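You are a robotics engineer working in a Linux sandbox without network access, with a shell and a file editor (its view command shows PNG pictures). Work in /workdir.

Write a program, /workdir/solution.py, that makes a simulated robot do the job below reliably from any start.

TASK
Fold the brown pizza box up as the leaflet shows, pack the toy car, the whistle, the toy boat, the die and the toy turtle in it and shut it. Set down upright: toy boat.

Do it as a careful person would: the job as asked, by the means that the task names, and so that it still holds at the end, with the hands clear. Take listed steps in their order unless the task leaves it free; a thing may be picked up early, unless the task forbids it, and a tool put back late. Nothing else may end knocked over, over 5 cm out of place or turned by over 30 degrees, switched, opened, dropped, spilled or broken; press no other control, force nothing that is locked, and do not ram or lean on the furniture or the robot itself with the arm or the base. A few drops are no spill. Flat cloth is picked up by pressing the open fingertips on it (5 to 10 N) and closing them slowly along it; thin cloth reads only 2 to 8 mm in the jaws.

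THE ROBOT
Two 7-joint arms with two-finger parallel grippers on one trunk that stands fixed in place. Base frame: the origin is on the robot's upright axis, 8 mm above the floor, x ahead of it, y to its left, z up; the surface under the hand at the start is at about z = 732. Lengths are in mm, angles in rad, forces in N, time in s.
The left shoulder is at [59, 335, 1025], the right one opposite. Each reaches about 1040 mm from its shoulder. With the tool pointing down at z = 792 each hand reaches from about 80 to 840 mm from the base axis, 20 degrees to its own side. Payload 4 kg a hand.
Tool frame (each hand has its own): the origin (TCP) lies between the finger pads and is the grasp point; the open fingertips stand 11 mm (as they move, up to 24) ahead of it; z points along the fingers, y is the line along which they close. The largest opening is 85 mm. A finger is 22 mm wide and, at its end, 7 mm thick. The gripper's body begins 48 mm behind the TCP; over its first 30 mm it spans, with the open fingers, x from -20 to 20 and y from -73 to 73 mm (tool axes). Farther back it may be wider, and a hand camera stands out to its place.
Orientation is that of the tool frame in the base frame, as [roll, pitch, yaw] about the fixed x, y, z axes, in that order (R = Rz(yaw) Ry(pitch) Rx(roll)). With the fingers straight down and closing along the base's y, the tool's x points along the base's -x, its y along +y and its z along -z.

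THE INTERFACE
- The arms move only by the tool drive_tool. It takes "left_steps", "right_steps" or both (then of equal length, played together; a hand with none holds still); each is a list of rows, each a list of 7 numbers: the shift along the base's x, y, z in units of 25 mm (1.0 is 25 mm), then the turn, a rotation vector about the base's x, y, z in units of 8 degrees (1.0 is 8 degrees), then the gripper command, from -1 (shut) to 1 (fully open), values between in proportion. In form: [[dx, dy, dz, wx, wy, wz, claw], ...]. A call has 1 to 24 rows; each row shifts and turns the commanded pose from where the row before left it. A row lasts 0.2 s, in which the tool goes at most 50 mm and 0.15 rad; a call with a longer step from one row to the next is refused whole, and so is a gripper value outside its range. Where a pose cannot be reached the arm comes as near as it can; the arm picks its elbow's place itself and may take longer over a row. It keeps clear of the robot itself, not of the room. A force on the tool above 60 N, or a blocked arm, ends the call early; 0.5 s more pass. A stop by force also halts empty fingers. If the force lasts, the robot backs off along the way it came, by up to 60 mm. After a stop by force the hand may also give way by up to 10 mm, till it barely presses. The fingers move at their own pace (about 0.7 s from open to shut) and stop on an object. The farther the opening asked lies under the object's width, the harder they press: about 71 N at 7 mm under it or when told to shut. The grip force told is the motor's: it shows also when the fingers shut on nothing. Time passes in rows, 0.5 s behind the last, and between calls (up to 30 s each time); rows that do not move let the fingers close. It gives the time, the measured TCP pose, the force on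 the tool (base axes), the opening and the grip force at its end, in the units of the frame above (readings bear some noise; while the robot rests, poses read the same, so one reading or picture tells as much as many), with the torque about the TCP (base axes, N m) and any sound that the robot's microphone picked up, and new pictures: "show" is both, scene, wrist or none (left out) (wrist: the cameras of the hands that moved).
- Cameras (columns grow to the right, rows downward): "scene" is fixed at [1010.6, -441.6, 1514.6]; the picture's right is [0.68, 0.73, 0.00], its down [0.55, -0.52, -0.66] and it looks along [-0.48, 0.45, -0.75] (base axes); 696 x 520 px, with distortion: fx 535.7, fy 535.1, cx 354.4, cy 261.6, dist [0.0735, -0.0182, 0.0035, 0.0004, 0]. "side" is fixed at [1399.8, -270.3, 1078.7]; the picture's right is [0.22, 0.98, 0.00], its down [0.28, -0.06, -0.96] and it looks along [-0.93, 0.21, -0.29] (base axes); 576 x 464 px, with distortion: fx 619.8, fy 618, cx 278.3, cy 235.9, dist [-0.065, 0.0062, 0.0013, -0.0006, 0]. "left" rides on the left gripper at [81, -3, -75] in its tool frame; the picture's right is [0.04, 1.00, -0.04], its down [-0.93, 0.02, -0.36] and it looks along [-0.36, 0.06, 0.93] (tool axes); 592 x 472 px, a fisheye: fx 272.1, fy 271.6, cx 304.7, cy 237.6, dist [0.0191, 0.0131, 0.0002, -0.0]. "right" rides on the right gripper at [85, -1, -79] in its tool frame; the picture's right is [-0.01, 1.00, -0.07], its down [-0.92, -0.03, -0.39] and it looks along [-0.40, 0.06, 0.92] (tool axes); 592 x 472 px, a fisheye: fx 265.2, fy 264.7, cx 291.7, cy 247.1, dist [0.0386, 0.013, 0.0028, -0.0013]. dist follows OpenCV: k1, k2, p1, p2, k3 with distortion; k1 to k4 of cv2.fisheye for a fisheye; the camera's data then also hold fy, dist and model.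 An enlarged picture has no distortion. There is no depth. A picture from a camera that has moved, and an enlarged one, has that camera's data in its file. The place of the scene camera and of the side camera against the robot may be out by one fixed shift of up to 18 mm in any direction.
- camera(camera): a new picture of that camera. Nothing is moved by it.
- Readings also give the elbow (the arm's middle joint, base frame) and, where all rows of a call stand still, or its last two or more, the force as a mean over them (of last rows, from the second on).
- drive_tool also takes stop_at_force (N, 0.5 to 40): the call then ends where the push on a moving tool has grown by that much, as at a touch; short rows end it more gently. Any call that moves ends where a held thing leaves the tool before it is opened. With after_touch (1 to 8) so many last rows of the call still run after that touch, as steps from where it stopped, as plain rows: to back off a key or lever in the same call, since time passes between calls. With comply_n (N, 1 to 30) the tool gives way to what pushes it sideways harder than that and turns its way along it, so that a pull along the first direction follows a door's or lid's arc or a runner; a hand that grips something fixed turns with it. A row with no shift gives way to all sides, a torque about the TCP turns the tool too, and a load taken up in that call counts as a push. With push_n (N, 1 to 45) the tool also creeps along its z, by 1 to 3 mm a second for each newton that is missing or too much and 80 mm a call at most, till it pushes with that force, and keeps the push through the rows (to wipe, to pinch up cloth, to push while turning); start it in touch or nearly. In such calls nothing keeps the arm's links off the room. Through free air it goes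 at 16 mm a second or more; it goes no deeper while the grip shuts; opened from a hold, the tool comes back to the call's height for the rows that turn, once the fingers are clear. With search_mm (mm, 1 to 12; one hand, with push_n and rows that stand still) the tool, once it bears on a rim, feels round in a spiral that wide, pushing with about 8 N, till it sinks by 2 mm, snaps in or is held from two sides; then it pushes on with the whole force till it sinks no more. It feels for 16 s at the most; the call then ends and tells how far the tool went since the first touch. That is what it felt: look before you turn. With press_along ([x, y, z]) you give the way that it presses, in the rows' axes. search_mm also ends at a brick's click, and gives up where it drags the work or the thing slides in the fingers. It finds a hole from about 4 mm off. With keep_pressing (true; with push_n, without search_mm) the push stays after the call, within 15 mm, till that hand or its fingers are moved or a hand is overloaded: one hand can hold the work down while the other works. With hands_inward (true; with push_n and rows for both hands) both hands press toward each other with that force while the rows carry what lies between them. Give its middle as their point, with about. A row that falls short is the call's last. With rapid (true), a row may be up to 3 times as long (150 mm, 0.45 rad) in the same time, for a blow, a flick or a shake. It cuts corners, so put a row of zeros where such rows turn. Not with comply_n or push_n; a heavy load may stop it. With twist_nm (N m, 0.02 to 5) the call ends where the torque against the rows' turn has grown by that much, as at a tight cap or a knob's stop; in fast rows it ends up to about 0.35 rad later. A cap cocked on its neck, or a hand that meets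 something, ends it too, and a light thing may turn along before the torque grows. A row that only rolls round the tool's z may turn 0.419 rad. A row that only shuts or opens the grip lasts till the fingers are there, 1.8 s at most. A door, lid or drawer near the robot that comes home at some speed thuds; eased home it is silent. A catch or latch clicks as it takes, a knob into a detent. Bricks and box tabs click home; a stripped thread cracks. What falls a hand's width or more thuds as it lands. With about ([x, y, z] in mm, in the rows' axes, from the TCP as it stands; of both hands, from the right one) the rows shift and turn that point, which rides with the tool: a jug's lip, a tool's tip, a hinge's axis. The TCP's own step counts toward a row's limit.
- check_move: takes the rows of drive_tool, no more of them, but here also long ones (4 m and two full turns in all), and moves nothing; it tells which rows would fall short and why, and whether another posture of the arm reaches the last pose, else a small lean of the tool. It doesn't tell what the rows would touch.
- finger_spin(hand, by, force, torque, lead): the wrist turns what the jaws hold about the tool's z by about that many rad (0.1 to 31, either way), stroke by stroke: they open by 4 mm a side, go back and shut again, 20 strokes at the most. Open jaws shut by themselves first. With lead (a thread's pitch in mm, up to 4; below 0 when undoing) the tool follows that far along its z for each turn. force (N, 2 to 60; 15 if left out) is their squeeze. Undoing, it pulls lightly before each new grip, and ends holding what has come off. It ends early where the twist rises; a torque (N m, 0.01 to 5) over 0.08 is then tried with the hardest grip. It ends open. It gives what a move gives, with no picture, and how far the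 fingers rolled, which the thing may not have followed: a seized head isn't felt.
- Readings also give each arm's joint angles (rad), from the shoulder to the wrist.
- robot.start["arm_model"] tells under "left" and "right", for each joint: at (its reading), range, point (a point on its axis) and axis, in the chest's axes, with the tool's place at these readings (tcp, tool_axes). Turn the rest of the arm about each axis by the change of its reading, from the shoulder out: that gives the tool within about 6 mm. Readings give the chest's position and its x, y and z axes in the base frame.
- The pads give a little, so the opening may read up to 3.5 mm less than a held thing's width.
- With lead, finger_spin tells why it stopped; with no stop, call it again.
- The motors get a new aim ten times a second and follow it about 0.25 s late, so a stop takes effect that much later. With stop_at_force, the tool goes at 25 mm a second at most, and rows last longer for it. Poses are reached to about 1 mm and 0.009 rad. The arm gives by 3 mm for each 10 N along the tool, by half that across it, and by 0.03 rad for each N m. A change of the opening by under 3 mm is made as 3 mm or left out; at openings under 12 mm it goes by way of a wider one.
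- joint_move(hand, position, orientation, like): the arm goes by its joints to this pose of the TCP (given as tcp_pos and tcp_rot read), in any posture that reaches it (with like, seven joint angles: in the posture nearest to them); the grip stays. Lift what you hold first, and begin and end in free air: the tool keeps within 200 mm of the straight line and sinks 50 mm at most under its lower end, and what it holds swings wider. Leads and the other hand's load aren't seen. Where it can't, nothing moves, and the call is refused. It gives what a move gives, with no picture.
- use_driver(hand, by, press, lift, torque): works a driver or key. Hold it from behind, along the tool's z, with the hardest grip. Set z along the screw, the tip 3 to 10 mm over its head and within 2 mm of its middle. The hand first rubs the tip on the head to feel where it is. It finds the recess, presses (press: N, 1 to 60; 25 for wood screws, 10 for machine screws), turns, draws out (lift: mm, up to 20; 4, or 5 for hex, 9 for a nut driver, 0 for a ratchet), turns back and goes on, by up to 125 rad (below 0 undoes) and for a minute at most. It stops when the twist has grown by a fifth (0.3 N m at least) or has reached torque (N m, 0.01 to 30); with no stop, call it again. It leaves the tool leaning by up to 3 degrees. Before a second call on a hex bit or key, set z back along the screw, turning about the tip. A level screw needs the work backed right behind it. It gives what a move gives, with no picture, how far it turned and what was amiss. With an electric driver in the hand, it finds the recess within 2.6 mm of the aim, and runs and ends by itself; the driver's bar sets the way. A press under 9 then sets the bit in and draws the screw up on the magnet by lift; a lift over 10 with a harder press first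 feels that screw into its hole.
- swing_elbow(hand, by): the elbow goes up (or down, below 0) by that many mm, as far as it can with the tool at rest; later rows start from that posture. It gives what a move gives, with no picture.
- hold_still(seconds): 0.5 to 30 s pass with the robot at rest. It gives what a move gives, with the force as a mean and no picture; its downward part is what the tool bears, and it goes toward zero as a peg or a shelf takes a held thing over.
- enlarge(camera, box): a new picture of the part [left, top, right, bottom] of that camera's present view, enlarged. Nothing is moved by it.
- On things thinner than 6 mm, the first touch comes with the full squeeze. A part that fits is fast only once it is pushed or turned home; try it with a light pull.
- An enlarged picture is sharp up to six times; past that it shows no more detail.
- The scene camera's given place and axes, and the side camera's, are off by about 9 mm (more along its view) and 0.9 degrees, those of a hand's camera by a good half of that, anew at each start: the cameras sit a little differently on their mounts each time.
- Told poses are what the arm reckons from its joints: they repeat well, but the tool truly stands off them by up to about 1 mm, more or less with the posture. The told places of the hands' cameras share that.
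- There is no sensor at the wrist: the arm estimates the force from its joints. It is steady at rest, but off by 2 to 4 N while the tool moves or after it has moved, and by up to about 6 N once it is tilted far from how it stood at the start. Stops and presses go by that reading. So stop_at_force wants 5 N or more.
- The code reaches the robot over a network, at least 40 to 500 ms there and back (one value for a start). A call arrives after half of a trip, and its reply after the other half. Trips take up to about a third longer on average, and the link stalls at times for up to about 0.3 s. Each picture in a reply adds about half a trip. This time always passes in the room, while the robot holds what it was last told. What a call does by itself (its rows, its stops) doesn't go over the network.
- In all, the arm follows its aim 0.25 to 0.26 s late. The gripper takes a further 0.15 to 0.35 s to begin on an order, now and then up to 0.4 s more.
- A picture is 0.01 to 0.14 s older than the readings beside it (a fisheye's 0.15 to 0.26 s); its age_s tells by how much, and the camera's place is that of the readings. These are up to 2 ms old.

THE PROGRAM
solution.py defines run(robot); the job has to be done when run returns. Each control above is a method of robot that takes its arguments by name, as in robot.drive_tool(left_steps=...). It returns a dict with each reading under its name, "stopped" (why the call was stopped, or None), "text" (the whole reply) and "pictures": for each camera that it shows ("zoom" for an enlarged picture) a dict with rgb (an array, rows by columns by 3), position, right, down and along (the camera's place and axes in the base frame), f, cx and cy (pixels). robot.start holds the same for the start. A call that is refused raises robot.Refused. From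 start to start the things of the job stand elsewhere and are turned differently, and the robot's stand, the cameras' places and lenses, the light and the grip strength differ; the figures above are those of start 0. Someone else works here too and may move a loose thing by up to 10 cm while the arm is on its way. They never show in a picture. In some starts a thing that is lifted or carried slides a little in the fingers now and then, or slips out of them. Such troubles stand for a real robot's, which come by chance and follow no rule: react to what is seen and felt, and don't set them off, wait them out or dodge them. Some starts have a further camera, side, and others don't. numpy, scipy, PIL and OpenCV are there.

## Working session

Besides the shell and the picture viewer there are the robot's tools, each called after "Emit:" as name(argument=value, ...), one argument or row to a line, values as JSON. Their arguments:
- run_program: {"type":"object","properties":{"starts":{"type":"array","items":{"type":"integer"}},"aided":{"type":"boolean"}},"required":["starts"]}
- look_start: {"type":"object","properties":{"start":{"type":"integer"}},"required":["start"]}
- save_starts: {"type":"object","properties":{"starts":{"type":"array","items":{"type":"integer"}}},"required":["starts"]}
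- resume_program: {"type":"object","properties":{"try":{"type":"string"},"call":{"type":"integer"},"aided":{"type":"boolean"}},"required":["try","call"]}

Start 0 reads:
clock: 0.0
left_tcp_pos: [489.3, 237.3, 1067.8]
left_tcp_rot: [-3.142, 0.002, -3.142]
left_contact_force: [0.0, 0.0, 0.0]
left_torque: [0.0, 0.0, 0.0]
left_opening: 85.1
left_gripper_force: 0.1
left_joint angles: [-0.106, 0.347, -0.461, 1.403, 0.154, 1.426, 2.789]
left_elbow: [199.0, 351.0, 1421.1]
right_tcp_pos: [513.5, -177.5, 1016.7]
right_tcp_rot: [3.14, 0.0, 3.142]
right_contact_force: [0.0, 0.0, 0.0]
right_torque: [0.0, 0.0, 0.0]
right_opening: 85.1
right_gripper_force: 0.0
right_joint angles: [-0.141, 0.543, -0.778, 1.384, 0.379, 1.367, 2.499]
right_elbow: [270.0, -367.1, 1387.1]
chest position: [0.1, -0.1, 1024.8]
chest axes: [[1.0, -0.0003, 0.0], [0.0003, 1.0, 0.0], [0.0, 0.0, 1.0]]
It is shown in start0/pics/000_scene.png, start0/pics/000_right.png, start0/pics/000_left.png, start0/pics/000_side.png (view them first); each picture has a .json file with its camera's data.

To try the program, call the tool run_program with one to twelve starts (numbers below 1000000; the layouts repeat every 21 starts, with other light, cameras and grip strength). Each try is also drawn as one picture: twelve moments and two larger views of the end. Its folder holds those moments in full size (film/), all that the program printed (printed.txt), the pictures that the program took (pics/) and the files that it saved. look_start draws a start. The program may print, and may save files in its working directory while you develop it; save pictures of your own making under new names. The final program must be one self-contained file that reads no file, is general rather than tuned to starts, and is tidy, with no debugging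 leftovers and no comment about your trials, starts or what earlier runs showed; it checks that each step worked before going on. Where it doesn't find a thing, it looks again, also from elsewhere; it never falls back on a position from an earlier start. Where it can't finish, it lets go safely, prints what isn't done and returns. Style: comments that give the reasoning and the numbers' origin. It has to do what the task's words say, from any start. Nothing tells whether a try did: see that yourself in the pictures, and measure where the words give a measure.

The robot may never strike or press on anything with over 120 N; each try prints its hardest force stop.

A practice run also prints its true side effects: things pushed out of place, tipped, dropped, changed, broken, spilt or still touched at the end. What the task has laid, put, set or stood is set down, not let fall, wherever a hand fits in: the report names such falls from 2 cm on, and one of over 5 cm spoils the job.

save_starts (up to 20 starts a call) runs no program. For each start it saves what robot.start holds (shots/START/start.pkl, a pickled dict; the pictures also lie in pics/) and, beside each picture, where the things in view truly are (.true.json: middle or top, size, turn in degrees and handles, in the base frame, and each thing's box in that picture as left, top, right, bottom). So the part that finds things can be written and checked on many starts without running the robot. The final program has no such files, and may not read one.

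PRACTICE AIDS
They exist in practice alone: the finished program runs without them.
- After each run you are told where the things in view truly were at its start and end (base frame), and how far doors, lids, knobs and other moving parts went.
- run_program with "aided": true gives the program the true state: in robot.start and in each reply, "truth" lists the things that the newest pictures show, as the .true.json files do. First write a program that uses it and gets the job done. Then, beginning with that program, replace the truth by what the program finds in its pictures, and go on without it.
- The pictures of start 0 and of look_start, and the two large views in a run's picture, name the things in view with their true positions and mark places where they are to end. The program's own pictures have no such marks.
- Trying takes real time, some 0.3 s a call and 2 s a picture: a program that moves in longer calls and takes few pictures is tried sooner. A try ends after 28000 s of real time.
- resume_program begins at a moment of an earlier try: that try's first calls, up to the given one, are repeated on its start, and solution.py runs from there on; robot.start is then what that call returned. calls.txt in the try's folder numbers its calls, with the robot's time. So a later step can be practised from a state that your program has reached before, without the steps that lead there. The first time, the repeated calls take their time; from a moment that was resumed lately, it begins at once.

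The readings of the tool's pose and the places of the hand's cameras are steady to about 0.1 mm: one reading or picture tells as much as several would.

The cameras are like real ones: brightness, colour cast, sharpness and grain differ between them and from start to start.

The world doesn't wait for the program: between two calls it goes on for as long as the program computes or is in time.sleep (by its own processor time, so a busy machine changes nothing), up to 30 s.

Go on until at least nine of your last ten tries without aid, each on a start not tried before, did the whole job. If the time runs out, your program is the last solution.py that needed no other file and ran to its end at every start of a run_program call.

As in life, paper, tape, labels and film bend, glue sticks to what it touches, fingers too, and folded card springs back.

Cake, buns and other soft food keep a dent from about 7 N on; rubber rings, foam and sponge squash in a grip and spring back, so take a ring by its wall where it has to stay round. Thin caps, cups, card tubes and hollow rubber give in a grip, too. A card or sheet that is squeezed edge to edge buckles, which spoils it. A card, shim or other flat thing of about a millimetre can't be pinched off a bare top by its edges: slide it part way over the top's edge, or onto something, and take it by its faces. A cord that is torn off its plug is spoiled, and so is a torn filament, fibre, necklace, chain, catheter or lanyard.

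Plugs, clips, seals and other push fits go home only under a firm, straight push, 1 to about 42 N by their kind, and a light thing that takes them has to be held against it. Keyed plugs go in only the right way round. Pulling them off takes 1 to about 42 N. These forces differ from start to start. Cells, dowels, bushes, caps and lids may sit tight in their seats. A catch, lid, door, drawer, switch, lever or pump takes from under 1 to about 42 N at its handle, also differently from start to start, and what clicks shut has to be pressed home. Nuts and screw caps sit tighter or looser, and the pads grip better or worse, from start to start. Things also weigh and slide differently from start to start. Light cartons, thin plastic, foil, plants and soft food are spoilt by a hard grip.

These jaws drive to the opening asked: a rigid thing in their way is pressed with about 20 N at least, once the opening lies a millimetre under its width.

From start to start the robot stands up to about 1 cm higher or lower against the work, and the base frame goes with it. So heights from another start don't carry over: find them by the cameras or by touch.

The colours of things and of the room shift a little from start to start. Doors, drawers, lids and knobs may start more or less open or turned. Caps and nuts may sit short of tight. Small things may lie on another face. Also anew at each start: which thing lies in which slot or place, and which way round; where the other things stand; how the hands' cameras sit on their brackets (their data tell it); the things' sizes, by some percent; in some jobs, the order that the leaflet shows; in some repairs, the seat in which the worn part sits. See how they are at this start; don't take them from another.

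```bash
cd /workdir && ls -laR . | head -50 && for f in start0/pics/*.json; do echo $f; cat $f; echo; done; nproc; free -g; python3 -c "import cv2, numpy, scipy; print(cv2.__version__, numpy.__version__, scipy.__version__)"; pip list 2>/dev/null
```

```text
.:
total 16
drwxr-xr-x  4 agent agent 4096 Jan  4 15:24 .
drwxr-xr-x 22 root  root  4096 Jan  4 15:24 ..
drwxr-xr-x  2 agent agent 4096 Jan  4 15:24 pics
drwxr-xr-x  3 agent agent 4096 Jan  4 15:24 start0

./pics:
total 8
drwxr-xr-x 2 agent agent 4096 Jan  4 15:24 .
drwxr-xr-x 4 agent agent 4096 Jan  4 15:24 ..

./start0:
total 12
drwxr-xr-x 3 agent agent 4096 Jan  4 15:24 .
drwxr-xr-x 4 agent agent 4096 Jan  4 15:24 ..
drwxr-xr-x 2 agent agent 4096 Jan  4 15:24 pics

./start0/pics:
total 1828
drwxr-xr-x 2 agent agent   4096 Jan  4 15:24 .
drwxr-xr-x 3 agent agent   4096 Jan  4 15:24 ..
-rw-r--r-- 1 agent agent    268 Jan  1  1970 000_left.json
-rw-r--r-- 1 agent agent 471059 Jan  1  1970 000_left.png
-rw-r--r-- 1 agent agent    272 Jan  1  1970 000_right.json
-rw-r--r-- 1 agent agent 430138 Jan  1  1970 000_right.png
-rw-r--r-- 1 agent agent    273 Jan  1  1970 000_scene.json
-rw-r--r-- 1 agent agent 520698 Jan  1  1970 000_scene.png
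-rw-r--r-- 1 agent agent    275 Jan  1  1970 000_side.json
-rw-r--r-- 1 agent agent 412576 Jan  1  1970 000_side.png
start0/pics/000_left.json
{"position": [407.8, 233.1, 1142.7], "right": [-0.0385, 0.9982, 0.0451], "down": [0.9316, 0.0195, 0.3631], "along": [0.3615, 0.056, -0.9307], "f": 272.1, "cx": 304.7, "cy": 237.6, "fy": 271.6, "dist": [0.0191, 0.0131, 0.0002, -0.0], "model": "fisheye", "age_s": 0.251}
start0/pics/000_right.json
{"position": [429.4, -179.2, 1095.3], "right": [0.0069, 0.9972, 0.0742], "down": [0.9185, -0.0356, 0.3939], "along": [0.3955, 0.0654, -0.9161], "f": 265.2, "cx": 291.7, "cy": 247.1, "fy": 264.7, "dist": [0.0386, 0.013, 0.0028, -0.0013], "model": "fisheye", "age_s": 0.158}
start0/pics/000_scene.json
{"position": [1010.6, -441.6, 1514.6], "right": [0.6834, 0.73, 0.0], "down": [0.5503, -0.5151, -0.6571], "along": [-0.4797, 0.4491, -0.7538], "f": 535.7, "cx": 354.4, "cy": 261.6, "fy": 535.1, "dist": [0.0735, -0.0182, 0.0035, 0.0004, 0], "model": "radial", "age_s": 0.073}
start0/pics/000_side.json
{"position": [1399.8, -270.3, 1078.7], "right": [0.2215, 0.9752, 0.0], "down": [0.2807, -0.0637, -0.9577], "along": [-0.9339, 0.2121, -0.2878], "f": 619.8, "cx": 278.3, "cy": 235.9, "fy": 618.0, "dist": [-0.065, 0.0062, 0.0013, -0.0006, 0], "model": "radial", "age_s": 0.073}
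2
               total        used        free      shared  buff/cache   available
Mem:               3           0           3           0           0           3
Swap:              0           0           0
4.12.0 2.3.5 1.16.1
```

View /workdir/start0/pics/000_scene.png

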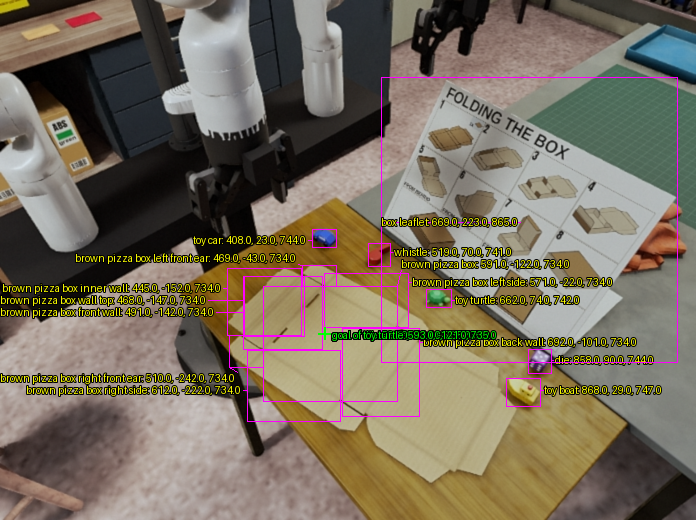

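View /workdir/start0/pics/000_right.png

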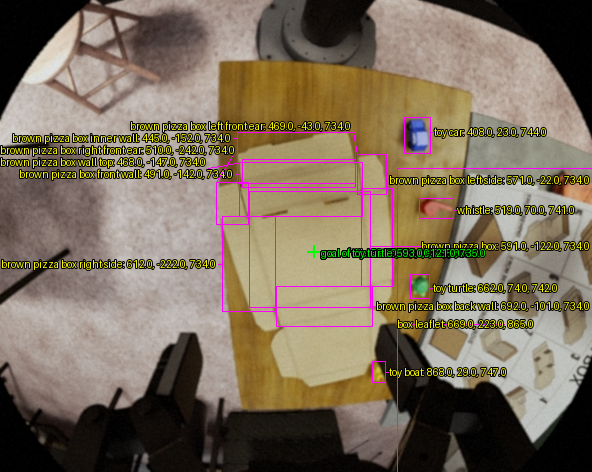

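View /workdir/start0/pics/000_left.png

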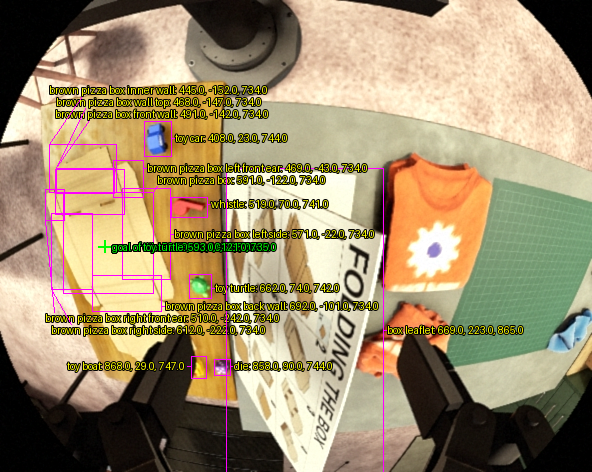

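View /workdir/start0/pics/000_side.png

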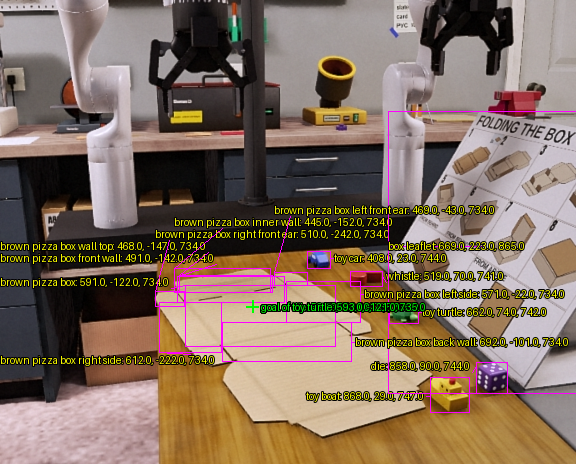

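Emit:
save_starts(
  starts=[0,1,2,3,4,5,6,7,8,9,10,11,12,13,14,15,16,17,18,19],
)

```text
shots/0: start.pkl, pics/000_scene.true.json, pics/000_right.true.json, pics/000_left.true.json, pics/000_side.true.json
shots/1: start.pkl, pics/000_scene.true.json, pics/000_right.true.json, pics/000_left.true.json, pics/000_side.true.json
shots/2: start.pkl, pics/000_scene.true.json, pics/000_right.true.json, pics/000_left.true.json, pics/000_side.true.json
shots/3: start.pkl, pics/000_scene.true.json, pics/000_right.true.json, pics/000_left.true.json, pics/000_side.true.json
shots/4: start.pkl, pics/000_scene.true.json, pics/000_right.true.json, pics/000_left.true.json, pics/000_side.true.json
shots/5: start.pkl, pics/000_scene.true.json, pics/000_right.true.json, pics/000_left.true.json, pics/000_side.true.json
shots/6: start.pkl, pics/000_scene.true.json, pics/000_right.true.json, pics/000_left.true.json, pics/000_side.true.json
shots/7: start.pkl, pics/000_scene.true.json, pics/000_right.true.json, pics/000_left.true.json, pics/000_side.true.json
shots/8: start.pkl, pics/000_scene.true.json, pics/000_right.true.json, pics/000_left.true.json, pics/000_side.true.json
shots/9: start.pkl, pics/000_scene.true.json, pics/000_right.true.json, pics/000_left.true.json, pics/000_side.true.json
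shots/10: start.pkl, pics/000_scene.true.json, pics/000_right.true.json, pics/000_left.true.json, pics/000_side.true.json
shots/11: start.pkl, pics/000_scene.true.json, pics/000_right.true.json, pics/000_left.true.json, pics/000_side.true.json
shots/12: start.pkl, pics/000_scene.true.json, pics/000_right.true.json, pics/000_left.true.json, pics/000_side.true.json
shots/13: start.pkl, pics/000_scene.true.json, pics/000_right.true.json, pics/000_left.true.json, pics/000_side.true.json
shots/14: start.pkl, pics/000_scene.true.json, pics/000_right.true.json, pics/000_left.true.json, pics/000_side.true.json
shots/15: start.pkl, pics/000_scene.true.json, pics/000_right.true.json, pics/000_left.true.json, pics/000_side.true.json
shots/16: start.pkl, pics/000_scene.true.json, pics/000_right.true.json, pics/000_left.true.json, pics/000_side.true.json
shots/17: start.pkl, pics/000_scene.true.json, pics/000_right.true.json, pics/000_left.true.json, pics/000_side.true.json
shots/18: start.pkl, pics/000_scene.true.json, pics/000_right.true.json, pics/000_left.true.json, pics/000_side.true.json
shots/19: start.pkl, pics/000_scene.true.json, pics/000_right.true.json, pics/000_left.true.json, pics/000_side.true.json
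```

```bash
cd /workdir && ls -R shots/0; cat shots/0/pics/000_scene.true.json; echo; python3 -c "
import pickle
d=pickle.load(open('shots/0/start.pkl','rb'))
for k,v in d.items():
    if k=='pictures':
        for c,p in v.items(): print(c,{kk:(vv if kk!='rgb' else vv.shape) for kk,vv in p.items()})
    else: print(k,':',v)
"
```

```text
shots/0:
pics
start.pkl

shots/0/pics:
000_left.json
000_left.png
000_left.true.json
000_right.json
000_right.png
000_right.true.json
000_scene.json
000_scene.png
000_scene.true.json
000_side.json
000_side.png
000_side.true.json
{"time_s": 0.0, "things": [{"name": "brown pizza box", "centre": [591.0, -122.0, 734.0], "size": [163.0, 163.0, 3.0], "yaw": -78.0, "tilt": 0, "foot_top_z": [732.0, 735.0], "box": [263, 286, 397, 401]}, {"name": "toy car", "centre": [408.0, 23.0, 744.0], "size": [46.0, 27.0, 23.0], "yaw": -171.0, "tilt": 0, "foot_top_z": [732.0, 755.0], "box": [312, 229, 336, 247]}, {"name": "brown pizza box inside", "top": [593.0, -121.0, 735.0], "size": [136.0, 126.0], "yaw": -78.0}, {"name": "whistle", "centre": [519.0, 70.0, 741.0], "size": [51.0, 26.0, 18.0], "yaw": 77.0, "tilt": 0, "foot_top_z": [732.0, 750.0], "box": [368, 243, 390, 266]}, {"name": "toy boat", "centre": [868.0, 29.0, 747.0], "size": [49.0, 25.0, 30.0], "yaw": -173.0, "tilt": 0, "foot_top_z": [732.0, 762.0], "box": [506, 378, 540, 406]}, {"name": "die", "centre": [858.0, 90.0, 744.0], "size": [24.0, 24.0, 24.0], "yaw": -82.0, "tilt": 0, "foot_top_z": [732.0, 756.0], "box": [528, 349, 551, 373]}, {"name": "toy turtle", "centre": [662.0, 74.0, 742.0], "size": [42.0, 28.0, 19.0], "yaw": 25.0, "tilt": 0, "foot_top_z": [732.0, 751.0], "box": [426, 289, 451, 307]}, {"name": "brown pizza box front wall", "centre": [491.0, -142.0, 734.0], "moves": "turns", "axis":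 [-0.2, 0.98, 0.0], "pivot": [512.0, -138.0, 734.0], "now": -0.0, "shut_open": [90.0, 0.0], "box": [243, 276, 322, 349]}, {"name": "brown pizza box wall top", "centre": [468.0, -147.0, 734.0], "moves": "turns", "axis": [-0.2, 0.98, 0.0], "pivot": [471.0, -146.0, 734.0], "now": 0.0, "shut_open": [90.0, 0.0], "box": [244, 276, 304, 336]}, {"name": "brown pizza box right front ear", "centre": [510.0, -242.0, 734.0], "handles": [[490.0, -242.0, 734.0]], "moves": "turns", "axis": [-0.2, 0.98, 0.0], "pivot": [536.0, -238.0, 734.0], "now": -0.0, "shut_open": [90.0, 0.0], "box": [229, 335, 263, 367]}, {"name": "brown pizza box inner wall", "centre": [445.0, -152.0, 734.0], "handles": [[433.0, -154.0, 734.0]], "moves": "turns", "axis": [-0.2, 0.98, 0.0], "pivot": [465.0, -148.0, 734.0], "now": 0.0, "shut_open": [90.0, 0.0], "box": [227, 268, 301, 335]}, {"name": "brown pizza box right side", "centre": [612.0, -222.0, 734.0], "moves": "turns", "axis": [-0.98, -0.2, 0.0], "pivot": [608.0, -201.0, 734.0], "now": 0.0, "shut_open": [90.0, 0.0], "box": [247, 350, 340, 421]}, {"name": "box leaflet", "centre": [669.0, 223.0, 865.0], "size": [420.0, 193.0, 265.0], "yaw": -2.0, "tilt": 0, "foot_top_z": [732.0, 998.0], "box": [381, 77, 677, 362]}, {"name": "brown pizza box left front ear", "centre": [469.0, -43.0, 734.0], "handles": [[452.0, -55.0, 734.0]], "moves": "turns", "axis": [-0.2, 0.98, 0.0], "pivot": [494.0, -37.0, 734.0], "now": -0.0, "shut_open": [90.0, 0.0], "box": [302, 265, 336, 286]}, {"name": "brown pizza box left side", "centre": [571.0, -22.0, 734.0], "moves": "turns", "axis": [0.98, 0.2, 0.0], "pivot": [575.0, -42.0, 734.0], "now": 0.0, "shut_open": [90.0, 0.0], "box": [324, 273, 408, 327]}, {"name": "brown pizza box back wall", "centre": [692.0, -101.0, 734.0], "moves":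 "turns", "axis": [0.2, -0.98, 0.0], "pivot": [671.0, -105.0, 734.0], "now": -0.0, "shut_open": [90.0, 0.0], "box": [342, 328, 419, 416]}]}
stopped : None
text : clock: 0.0
left_tcp_pos: [489.3, 237.3, 1067.8]
left_tcp_rot: [-3.142, 0.002, -3.142]
left_contact_force: [0.0, 0.0, 0.0]
left_torque: [0.0, 0.0, 0.0]
left_opening: 85.1
left_gripper_force: 0.1
left_joint angles: [-0.106, 0.347, -0.461, 1.403, 0.154, 1.426, 2.789]
left_elbow: [199.0, 351.0, 1421.1]
right_tcp_pos: [513.5, -177.5, 1016.7]
right_tcp_rot: [3.14, 0.0, 3.142]
right_contact_force: [0.0, 0.0, 0.0]
right_torque: [0.0, 0.0, 0.0]
right_opening: 85.1
right_gripper_force: 0.0
right_joint angles: [-0.141, 0.543, -0.778, 1.384, 0.379, 1.367, 2.499]
right_elbow: [270.0, -367.1, 1387.1]
chest position: [0.1, -0.1, 1024.8]
chest axes: [[1.0, -0.0003, 0.0], [0.0003, 1.0, 0.0], [0.0, 0.0, 1.0]]
clock : 0.0
left_tcp_pos : [489.3, 237.3, 1067.8]
left_tcp_rot : [-3.142, 0.002, -3.142]
left_contact_force : [0.0, 0.0, 0.0]
left_torque : [0.0, 0.0, 0.0]
left_opening : 85.1
left_gripper_force : 0.1
left_joint angles : [-0.106, 0.347, -0.461, 1.403, 0.154, 1.426, 2.789]
left_elbow : [199.0, 351.0, 1421.1]
right_tcp_pos : [513.5, -177.5, 1016.7]
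right_tcp_rot : [3.14, 0.0, 3.142]
right_contact_force : [0.0, 0.0, 0.0]
right_torque : [0.0, 0.0, 0.0]
right_opening : 85.1
right_gripper_force : 0.0
right_joint angles : [-0.141, 0.543, -0.778, 1.384, 0.379, 1.367, 2.499]
right_elbow : [270.0, -367.1, 1387.1]
chest position : [0.1, -0.1, 1024.8]
chest axes : [[1.0, -0.0003, 0.0], [0.0003, 1.0, 0.0], [0.0, 0.0, 1.0]]
scene {'position': array([1010.6, -441.6, 1514.6]), 'right': array([0.6834, 0.73  , 0.    ]), 'down': array([ 0.5503, -0.5151, -0.6571]), 'along': array([-0.4797,  0.4491, -0.7538]), 'f': 535.7, 'cx': 354.4, 'cy': 261.6, 'fy': 535.1, 'dist': array([ 0.0735, -0.0182,  0.0035,  0.0004,  0.    ]), 'model': 'radial', 'age_s': 0.073, 'rgb': (520, 696, 3)}
right {'position': array([ 429.4, -179.2, 1095.3]), 'right': array([0.0069, 0.9972, 0.0742]), 'down': array([ 0.9185, -0.0356,  0.3939]), 'along': array([ 0.3955,  0.0654, -0.9161]), 'f': 265.2, 'cx': 291.7, 'cy': 247.1, 'fy': 264.7, 'dist': array([ 0.0386,  0.013 ,  0.0028, -0.0013]), 'model': 'fisheye', 'age_s': 0.158, 'rgb': (472, 592, 3)}
left {'position': array([ 407.8,  233.1, 1142.7]), 'right': array([-0.0385,  0.9982,  0.0451]), 'down': array([0.9316, 0.0195, 0.3631]), 'along': array([ 0.3615,  0.056 , -0.9307]), 'f': 272.1, 'cx': 304.7, 'cy': 237.6, 'fy': 271.6, 'dist': array([ 0.0191,  0.0131,  0.0002, -0.    ]), 'model': 'fisheye', 'age_s': 0.251, 'rgb': (472, 592, 3)}
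side {'position': array([1399.8, -270.3, 1078.7]), 'right': array([0.2215, 0.9752, 0.    ]), 'down': array([ 0.2807, -0.0637, -0.9577]), 'along': array([-0.9339,  0.2121, -0.2878]), 'f': 619.8, 'cx': 278.3, 'cy': 235.9, 'fy': 618.0, 'dist': array([-0.065 ,  0.0062,  0.0013, -0.0006,  0.    ]), 'model': 'radial', 'age_s': 0.073, 'rgb': (464, 576, 3)}
arm_model : {'left': {'at': [-0.10612, 0.34697, -0.46007, 1.40324, 0.15376, 1.42541, 2.78921], 'range': [[-3.05433, 3.05433], [-2.19911, 2.19911], [-3.05433, 3.05433], [0.03491, 2.53073], [-3.05433, 3.05433], [-2.04204, 2.04204], [-3.05433, 3.05433]], 'point': [[60.0, 330.0, -128.4], [59.4, 335.3, 0.0], [129.9, 349.3, 197.8], [199.0, 350.9, 396.6], [390.6, 273.8, 367.7], [488.9, 237.4, 352.4], [489.1, 237.3, 185.0]], 'axis': [[0.0, 0.0, -1.0], [-0.1059, 0.9944, 0.0], [0.3382, 0.036, 0.9404], [0.3203, 0.9352, -0.151], [0.9289, -0.3413, -0.1436], [0.345, 0.9386, 0.0006], [0.0013, 0.0002, -1.0]], 'slides': [False, False, False, False, False, False, False], 'tcp': [489.3, 237.3, 42.9], 'tool_axes': [[-1.0, -0.0001, -0.0013], [-0.0001, 1.0, 0.0002], [0.0013, 0.0002, -1.0]]}, 'right': {'at': [-0.1412, 0.54245, -0.77911, 1.38457, 0.37909, 1.36589, 2.50001], 'range': [[-3.05433, 3.05433], [-2.19911, 2.19911], [-3.05433, 3.05433], [0.03491, 2.53073], [-3.05433, 3.05433], [-2.04204, 2.04204], [-3.05433, 3.05433]], 'point': [[60.0, -330.0, -128.4], [59.2, -335.3, 0.0], [165.9, -356.9, 180.2], [270.2, -367.2, 362.7], [430.6, -240.0, 322.8], [513.6, -177.8, 301.4], [513.7, -177.5, 134.0]], 'axis': [[0.0, 0.0, 1.0], [0.1407, 0.99, 0.0], [-0.511, 0.0726, -0.8565], [-0.4957, 0.7891, 0.3627], [-0.7847, -0.5859, 0.2023], [-0.5982, 0.8014, 0.0004], [-0.0008, -0.001, 1.0]], 'slides': [False, False, False, False, False, False, False], 'tcp': [513.8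, -177.4, -8.1], 'tool_axes': [[-1.0, 0.0003, -0.0008], [0.0003, 1.0, 0.001], [0.0008, 0.001, -1.0]]}}
```

Emit:
save_starts(
  starts=[20,21,22,23,24,25,26,27,28,29,30,31,32,33,34,35,36,37,38,39],
)

```text
shots/20: start.pkl, pics/000_scene.true.json, pics/000_right.true.json, pics/000_left.true.json, pics/000_side.true.json
shots/21: start.pkl, pics/000_scene.true.json, pics/000_right.true.json, pics/000_left.true.json, pics/000_side.true.json
shots/22: start.pkl, pics/000_scene.true.json, pics/000_right.true.json, pics/000_left.true.json, pics/000_side.true.json
shots/23: start.pkl, pics/000_scene.true.json, pics/000_right.true.json, pics/000_left.true.json, pics/000_side.true.json
shots/24: start.pkl, pics/000_scene.true.json, pics/000_right.true.json, pics/000_left.true.json, pics/000_side.true.json
shots/25: start.pkl, pics/000_scene.true.json, pics/000_right.true.json, pics/000_left.true.json, pics/000_side.true.json
shots/26: start.pkl, pics/000_scene.true.json, pics/000_right.true.json, pics/000_left.true.json, pics/000_side.true.json
shots/27: start.pkl, pics/000_scene.true.json, pics/000_right.true.json, pics/000_left.true.json, pics/000_side.true.json
shots/28: start.pkl, pics/000_scene.true.json, pics/000_right.true.json, pics/000_left.true.json, pics/000_side.true.json
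shots/29: start.pkl, pics/000_scene.true.json, pics/000_right.true.json, pics/000_left.true.json, pics/000_side.true.json
shots/30: start.pkl, pics/000_scene.true.json, pics/000_right.true.json, pics/000_left.true.json, pics/000_side.true.json
shots/31: start.pkl, pics/000_scene.true.json, pics/000_right.true.json, pics/000_left.true.json, pics/000_side.true.json
shots/32: start.pkl, pics/000_scene.true.json, pics/000_right.true.json, pics/000_left.true.json, pics/000_side.true.json
shots/33: start.pkl, pics/000_scene.true.json, pics/000_right.true.json, pics/000_left.true.json, pics/000_side.true.json
shots/34: start.pkl, pics/000_scene.true.json, pics/000_right.true.json, pics/000_left.true.json, pics/000_side.true.json
shots/35: start.pkl, pics/000_scene.true.json, pics/000_right.true.json, pics/000_left.true.json, pics/000_side.true.json
shots/36: start.pkl, pics/000_scene.true.json, pics/000_right.true.json, pics/000_left.true.json, pics/000_side.true.json
shots/37: start.pkl, pics/000_scene.true.json, pics/000_right.true.json, pics/000_left.true.json, pics/000_side.true.json
shots/38: start.pkl, pics/000_scene.true.json, pics/000_right.true.json, pics/000_left.true.json, pics/000_side.true.json
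shots/39: start.pkl, pics/000_scene.true.json, pics/000_right.true.json, pics/000_left.true.json, pics/000_side.true.json
```

```bash
cd /workdir && mkdir -p v && cat > tools_montage.py <<'E'
import sys, cv2, numpy as np
def montage(files, out, cols=3, scale=1.0, labels=None):
    ims=[cv2.imread(f) if isinstance(f,str) else f for f in files]
    ims=[cv2.resize(i,None,fx=scale,fy=scale,interpolation=cv2.INTER_AREA if scale<1 else cv2.INTER_CUBIC) for i in ims]
    h=max(i.shape[0] for i in ims); w=max(i.shape[1] for i in ims)
    rows=(len(ims)+cols-1)//cols
    M=np.zeros((rows*h,cols*w,3),np.uint8)
    for k,i in enumerate(ims):
        r,c=divmod(k,cols)
        M[r*h:r*h+i.shape[0],c*w:c*w+i.shape[1]]=i
        t=labels[k] if labels else (files[k][-28:] if isinstance(files[k],str) else str(k))
        cv2.putText(M,t,(c*w+3,r*h+14),0,0.45,(0,0,0),3); cv2.putText(M,t,(c*w+3,r*h+14),0,0.45,(0,255,255),1)
    cv2.imwrite(out,M)
if __name__=='__main__':
    montage(sys.argv[4:],sys.argv[1],int(sys.argv[2]),float(sys.argv[3]))
E
python3 tools_montage.py v/m1.png 4 0.7 $(for i in $(seq 0 11); do echo shots/$i/pics/000_scene.png; done)
python3 tools_montage.py v/m2.png 4 0.7 $(for i in $(seq 12 23); do echo shots/$i/pics/000_scene.png; done)
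python3 - <<'E'
import json,glob,pickle
for s in range(40):
    T={}
    for f in glob.glob(f'shots/{s}/pics/*.true.json'):
        for t in json.load(open(f))['things']: T[t['name']]=t
    d=pickle.load(open(f'shots/{s}/start.pkl','rb'))
    b=T['brown pizza box']
    print(s,b['centre'],b['size'],b['yaw'],T['brown pizza box inside']['size'],'leaf',T['box leaflet']['centre'],T['box leaflet']['yaw'],d['left_tcp_pos'],d['right_tcp_pos'],list(d['pictures']))
    print('    ',[(n,[int(x) for x in T[n]['centre'][:2]],[int(x) for x in T[n]['size']],T[n]['yaw'],T[n]['tilt']) for n in T if not n.startswith('brown') and n!='box leaflet'])
print(list(T))
E
```

```text
0 [591.0, -122.0, 734.0] [163.0, 163.0, 3.0] -78.0 [136.0, 126.0] leaf [669.0, 223.0, 865.0] -2.0 [489.3, 237.3, 1067.8] [513.5, -177.5, 1016.7] ['scene', 'right', 'left', 'side']
     [('toy car', [408, 23], [46, 27, 23], -171.0, 0), ('whistle', [519, 70], [51, 26, 18], 77.0, 0), ('toy boat', [868, 29], [49, 25, 30], -173.0, 0), ('die', [858, 90], [24, 24, 24], -82.0, 0), ('toy turtle', [662, 74], [42, 28, 19], 25.0, 0)]
1 [538.0, -72.0, 748.0] [163.0, 163.0, 3.0] -111.0 [136.0, 126.0] leaf [621.0, 252.0, 879.0] -6.0 [502.1, 206.3, 1043.7] [437.2, -140.8, 1051.9] ['scene', 'right', 'left', 'side']
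     [('toy car', [664, 43], [51, 30, 22], 165.0, 0), ('whistle', [367, 55], [48, 24, 17], 166.0, 0), ('toy boat', [355, 112], [53, 27, 28], -177.0, 0), ('die', [607, 76], [25, 25, 25], 44.0, 0), ('toy turtle', [847, 12], [42, 28, 20], -64.0, 0)]
2 [552.0, -69.0, 739.0] [163.0, 163.0, 3.0] 99.0 [136.0, 126.0] leaf [551.0, 313.0, 870.0] 7.0 [505.2, 324.8, 1040.5] [446.1, -112.3, 1066.0] ['scene', 'right', 'left', 'side']
     [('toy car', [439, 135], [45, 26, 22], -165.0, 0), ('whistle', [284, 96], [50, 25, 19], 132.0, 0), ('toy boat', [618, 138], [52, 27, 30], 17.0, 0), ('die', [347, 74], [25, 25, 25], -146.0, 0), ('toy turtle', [690, 159], [45, 30, 19], -110.0, 0)]
3 [528.0, -80.0, 750.0] [163.0, 163.0, 3.0] -105.0 [136.0, 126.0] leaf [691.0, 227.0, 881.0] -6.0 [504.6, 201.1, 989.8] [518.7, -162.0, 992.7] ['scene', 'right', 'left', 'side']
     [('toy car', [490, 95], [51, 30, 23], -154.0, 0), ('whistle', [646, 83], [52, 26, 19], 57.0, 0), ('toy boat', [911, -16], [54, 28, 30], 14.0, 0), ('die', [598, 99], [23, 23, 23], 92.0, 0), ('toy turtle', [738, 46], [42, 28, 19], 178.0, 0)]
4 [497.0, -71.0, 739.0] [163.0, 163.0, 3.0] -97.0 [136.0, 126.0] leaf [565.0, 253.0, 870.0] -1.0 [558.4, 312.2, 1013.0] [434.2, -151.0, 1065.2] ['scene', 'right', 'left', 'side']Traceback (most recent call last):
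  File "<stdin>", line 9, in <module>
KeyError: 'size'
```

View /workdir/v/m1.png

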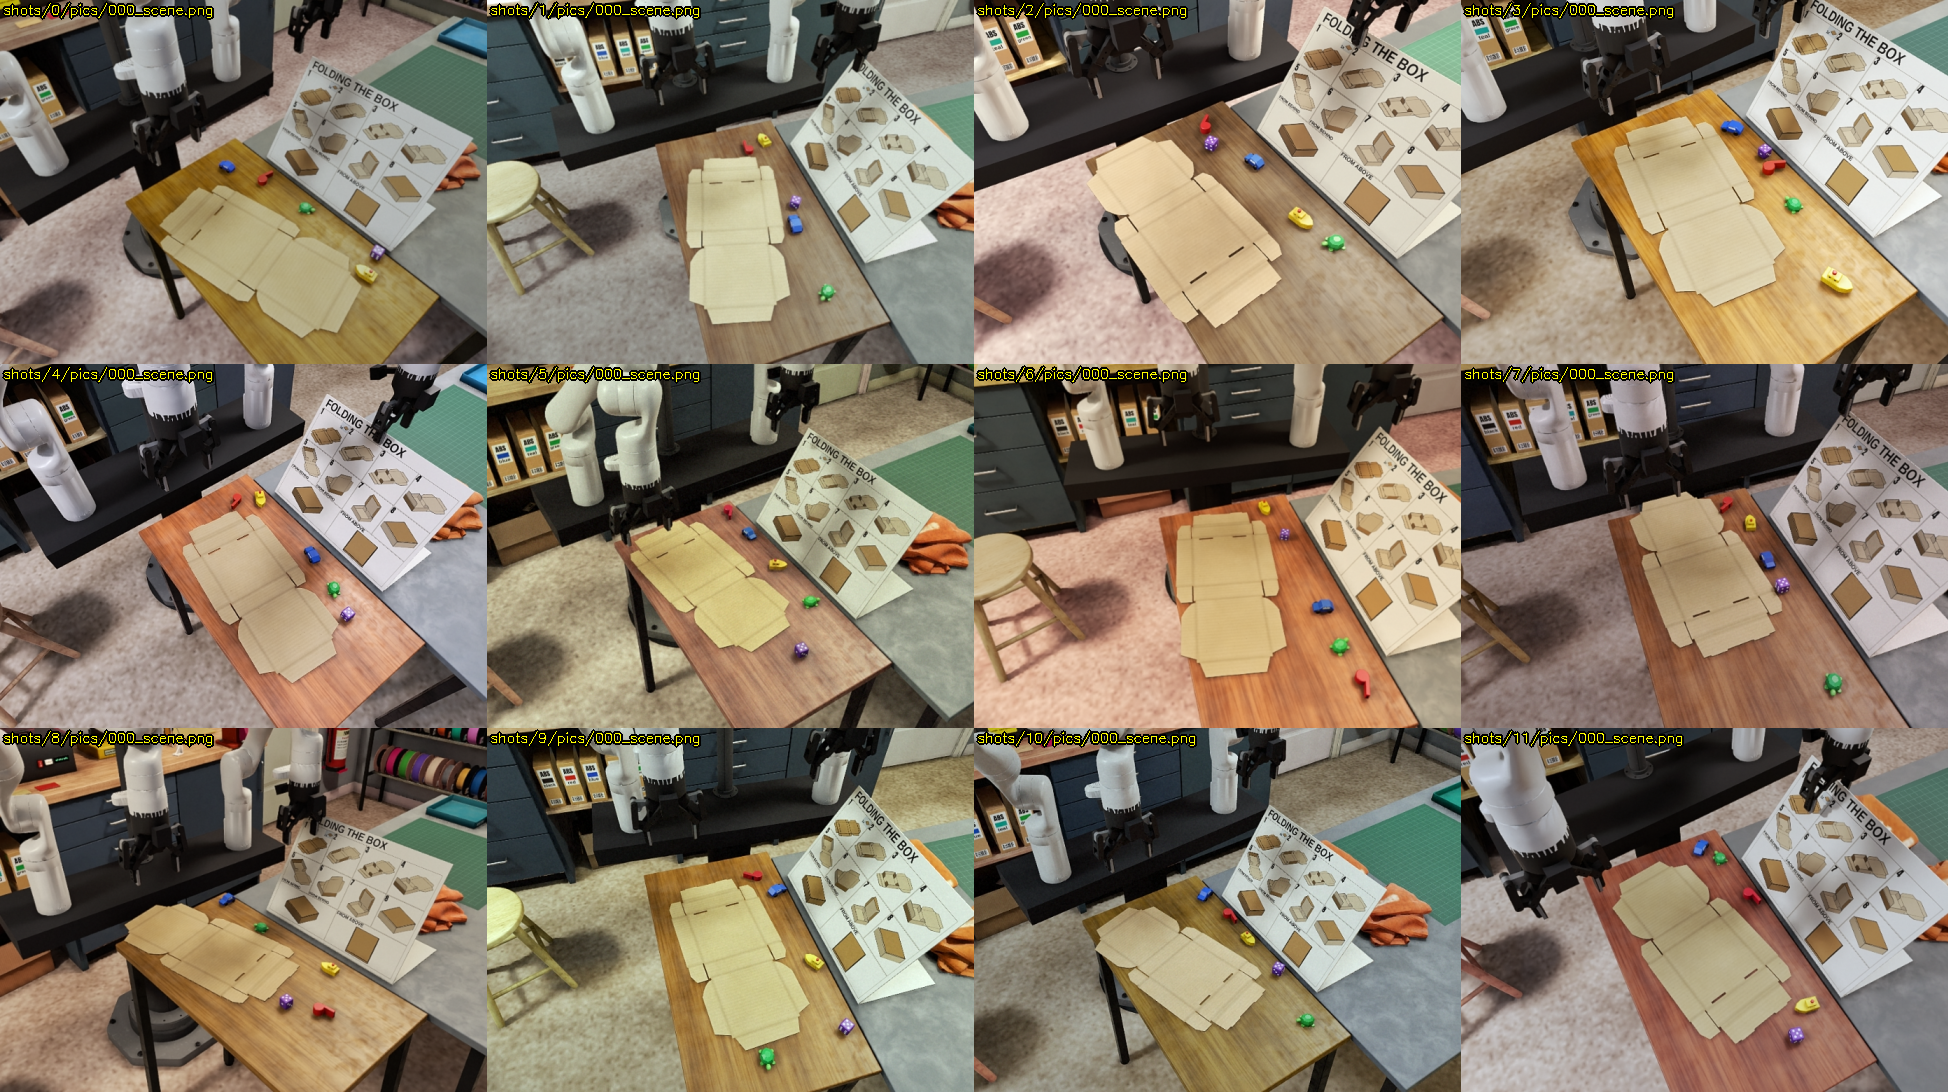

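View /workdir/v/m2.png

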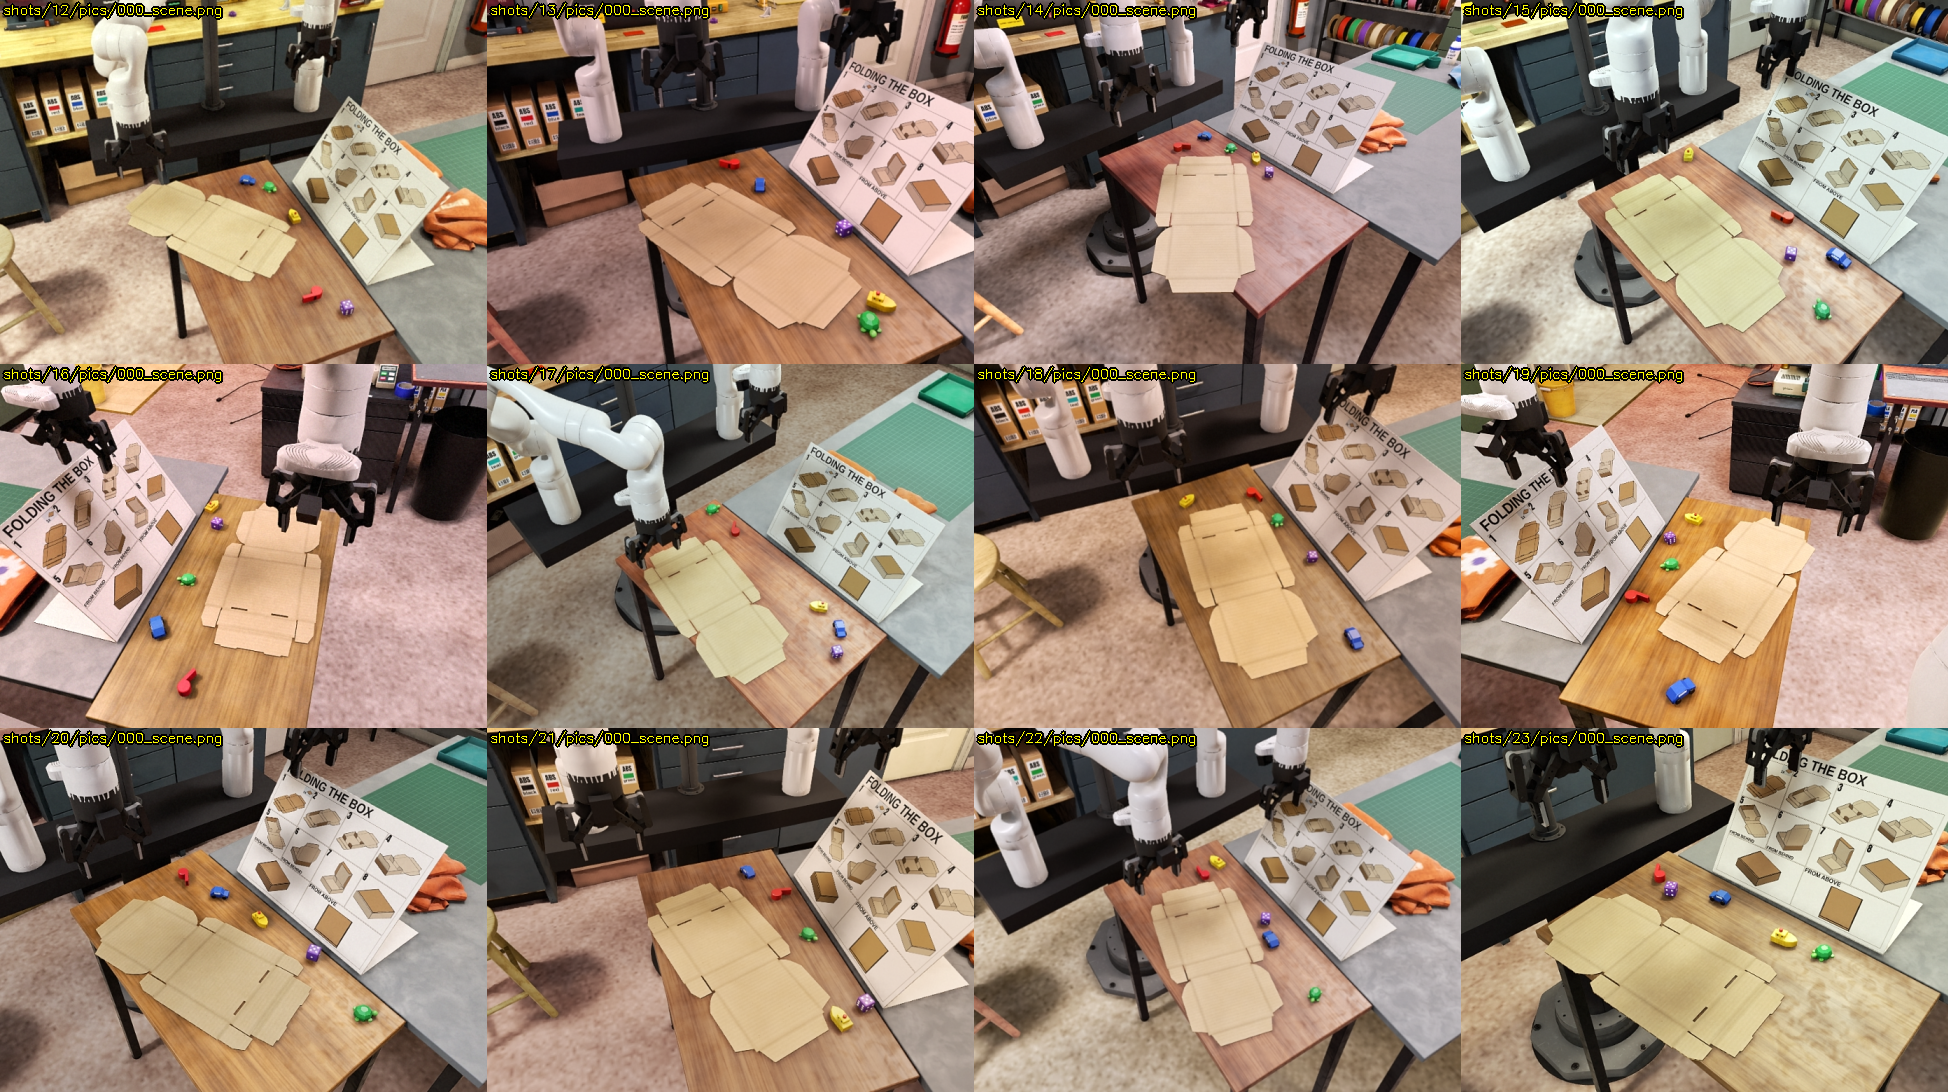

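```bash
cd /workdir && python3 - <<'E'
import json,glob,pickle
names=set()
for s in range(40):
    T={}
    for f in glob.glob(f'shots/{s}/pics/*.true.json'):
        for t in json.load(open(f))['things']: T[t['name']]=t
    names|=set(T)
    d=pickle.load(open(f'shots/{s}/start.pkl','rb'))
    b=T['brown pizza box']
    I=lambda v:[int(x) for x in v]
    print(s,I(b['centre']),I(b['size'])[0],b['yaw'],'leaf',I(T['box leaflet']['centre'][:2]),T['box leaflet']['yaw'],'side' in d['pictures'],' '.join(f"{n[-4:]}{I(T[n]['centre'][:2])}"+('T' if T[n]['tilt'] else '') for n in ['toy car','whistle','toy boat','die','toy turtle'] if n in T))
print(names)
E
cat > solution.py <<'E'
import numpy as np, json
def run(robot):
    print(json.dumps(robot.start.get('truth')))
    robot.enlarge(camera='scene', box=[380,70,680,330])
    robot.enlarge(camera='scene', box=[410,100,540,200])
    robot.enlarge(camera='scene', box=[510,150,660,260])
    robot.enlarge(camera='scene', box=[385,140,515,250])
    robot.enlarge(camera='scene', box=[480,200,630,330])
E
```

```text
0 [591, -122, 734] 163 -78.0 leaf [669, 223] -2.0 True  car[408, 23] stle[519, 70] boat[868, 29] die[858, 90] rtle[662, 74]
1 [538, -72, 748] 163 -111.0 leaf [621, 252] -6.0 True  car[664, 43] stle[367, 55] boat[355, 112] die[607, 76] rtle[847, 12]
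2 [552, -69, 739] 163 99.0 leaf [551, 313] 7.0 True  car[439, 135] stle[284, 96] boat[618, 138] die[347, 74] rtle[690, 159]
3 [528, -80, 750] 163 -105.0 leaf [691, 227] -6.0 True  car[490, 95] stle[646, 83] boat[911, -16] die[598, 99] rtle[738, 46]
4 [497, -71, 739] 163 -97.0 leaf [565, 253] -1.0 True  car[589, 90] stle[313, 39] boat[353, 104] die[763, 38] rtle[698, 61]
5 [468, -203, 732] 163 -84.0 leaf [628, 134] -1.0 True  car[454, -9] stle[342, -9] boat[597, -15] die[840, -137] rtle[740, -20]
6 [553, -32, 741] 163 -96.0 leaf [660, 323] 5.0 True  car[743, 159] stle[924, 171] boat[390, 113] die[507, 138] rtle[839, 164]
7 [536, -118, 735] 163 89.0 leaf [617, 192] -3.0 True  car[539, 28] stle[324, 18] boat[410, 49] die[618, 20] rtle[841, -7]
8 [544, -66, 742] 163 106.0 leaf [646, 258] 5.0 True  car[341, 80] stle[834, -15] boat[738, 101] die[765, -60] rtle[505, 74]
9 [548, -139, 739] 163 -84.0 leaf [603, 185] 3.0 True  car[450, 31] stle[377, -18] boat[692, 43] die[863, 49] rtle[889, -131]
10 [637, -212, 736] 163 103.0 leaf [660, 106] -4.0 True  car[413, -14] stle[531, -14] boat[631, -26] die[758, -35] rtle[905, -86]
11 [601, -168, 740] 163 94.0 leaf [622, 125] -7.0 True  car[314, -14] stle[515, 1] boat[792, -68] die[827, -126] rtle[367, 9]
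12 [614, -146, 744] 163 131.0 leaf [668, 208] 2.0 True  car[422, -25] stle[870, -20] boat[608, 47] die[930, 40] rtle[473, 30]
13 [568, -135, 740] 163 -62.0 leaf [592, 229] 7.0 True  car[459, 4] stle[337, -33] boat[854, 75] die[668, 110] rtle[886, 31]
14 [635, -112, 732] 163 -135.0 leaf [685, 232] -6.0 True  car[436, 84] stle[434, -15] boat[642, 99] die[712, 69] rtle[547, 86]
15 [493, -131, 734] 163 -94.0 leaf [678, 214] -4.0 True  car[826, 65] stle[664, 77] boat[327, 68] die[749, -5] rtle[869, -64]
16 [579, 30, 750] 163 -82.0 leaf [545, 377] 3.0 True  car[397, 208] stle[307, 90] boat[809, 264] die[737, 219] rtle[535, 212]Traceback (most recent call last):
  File "<stdin>", line 11, in <module>
KeyError: 'box leaflet'
```

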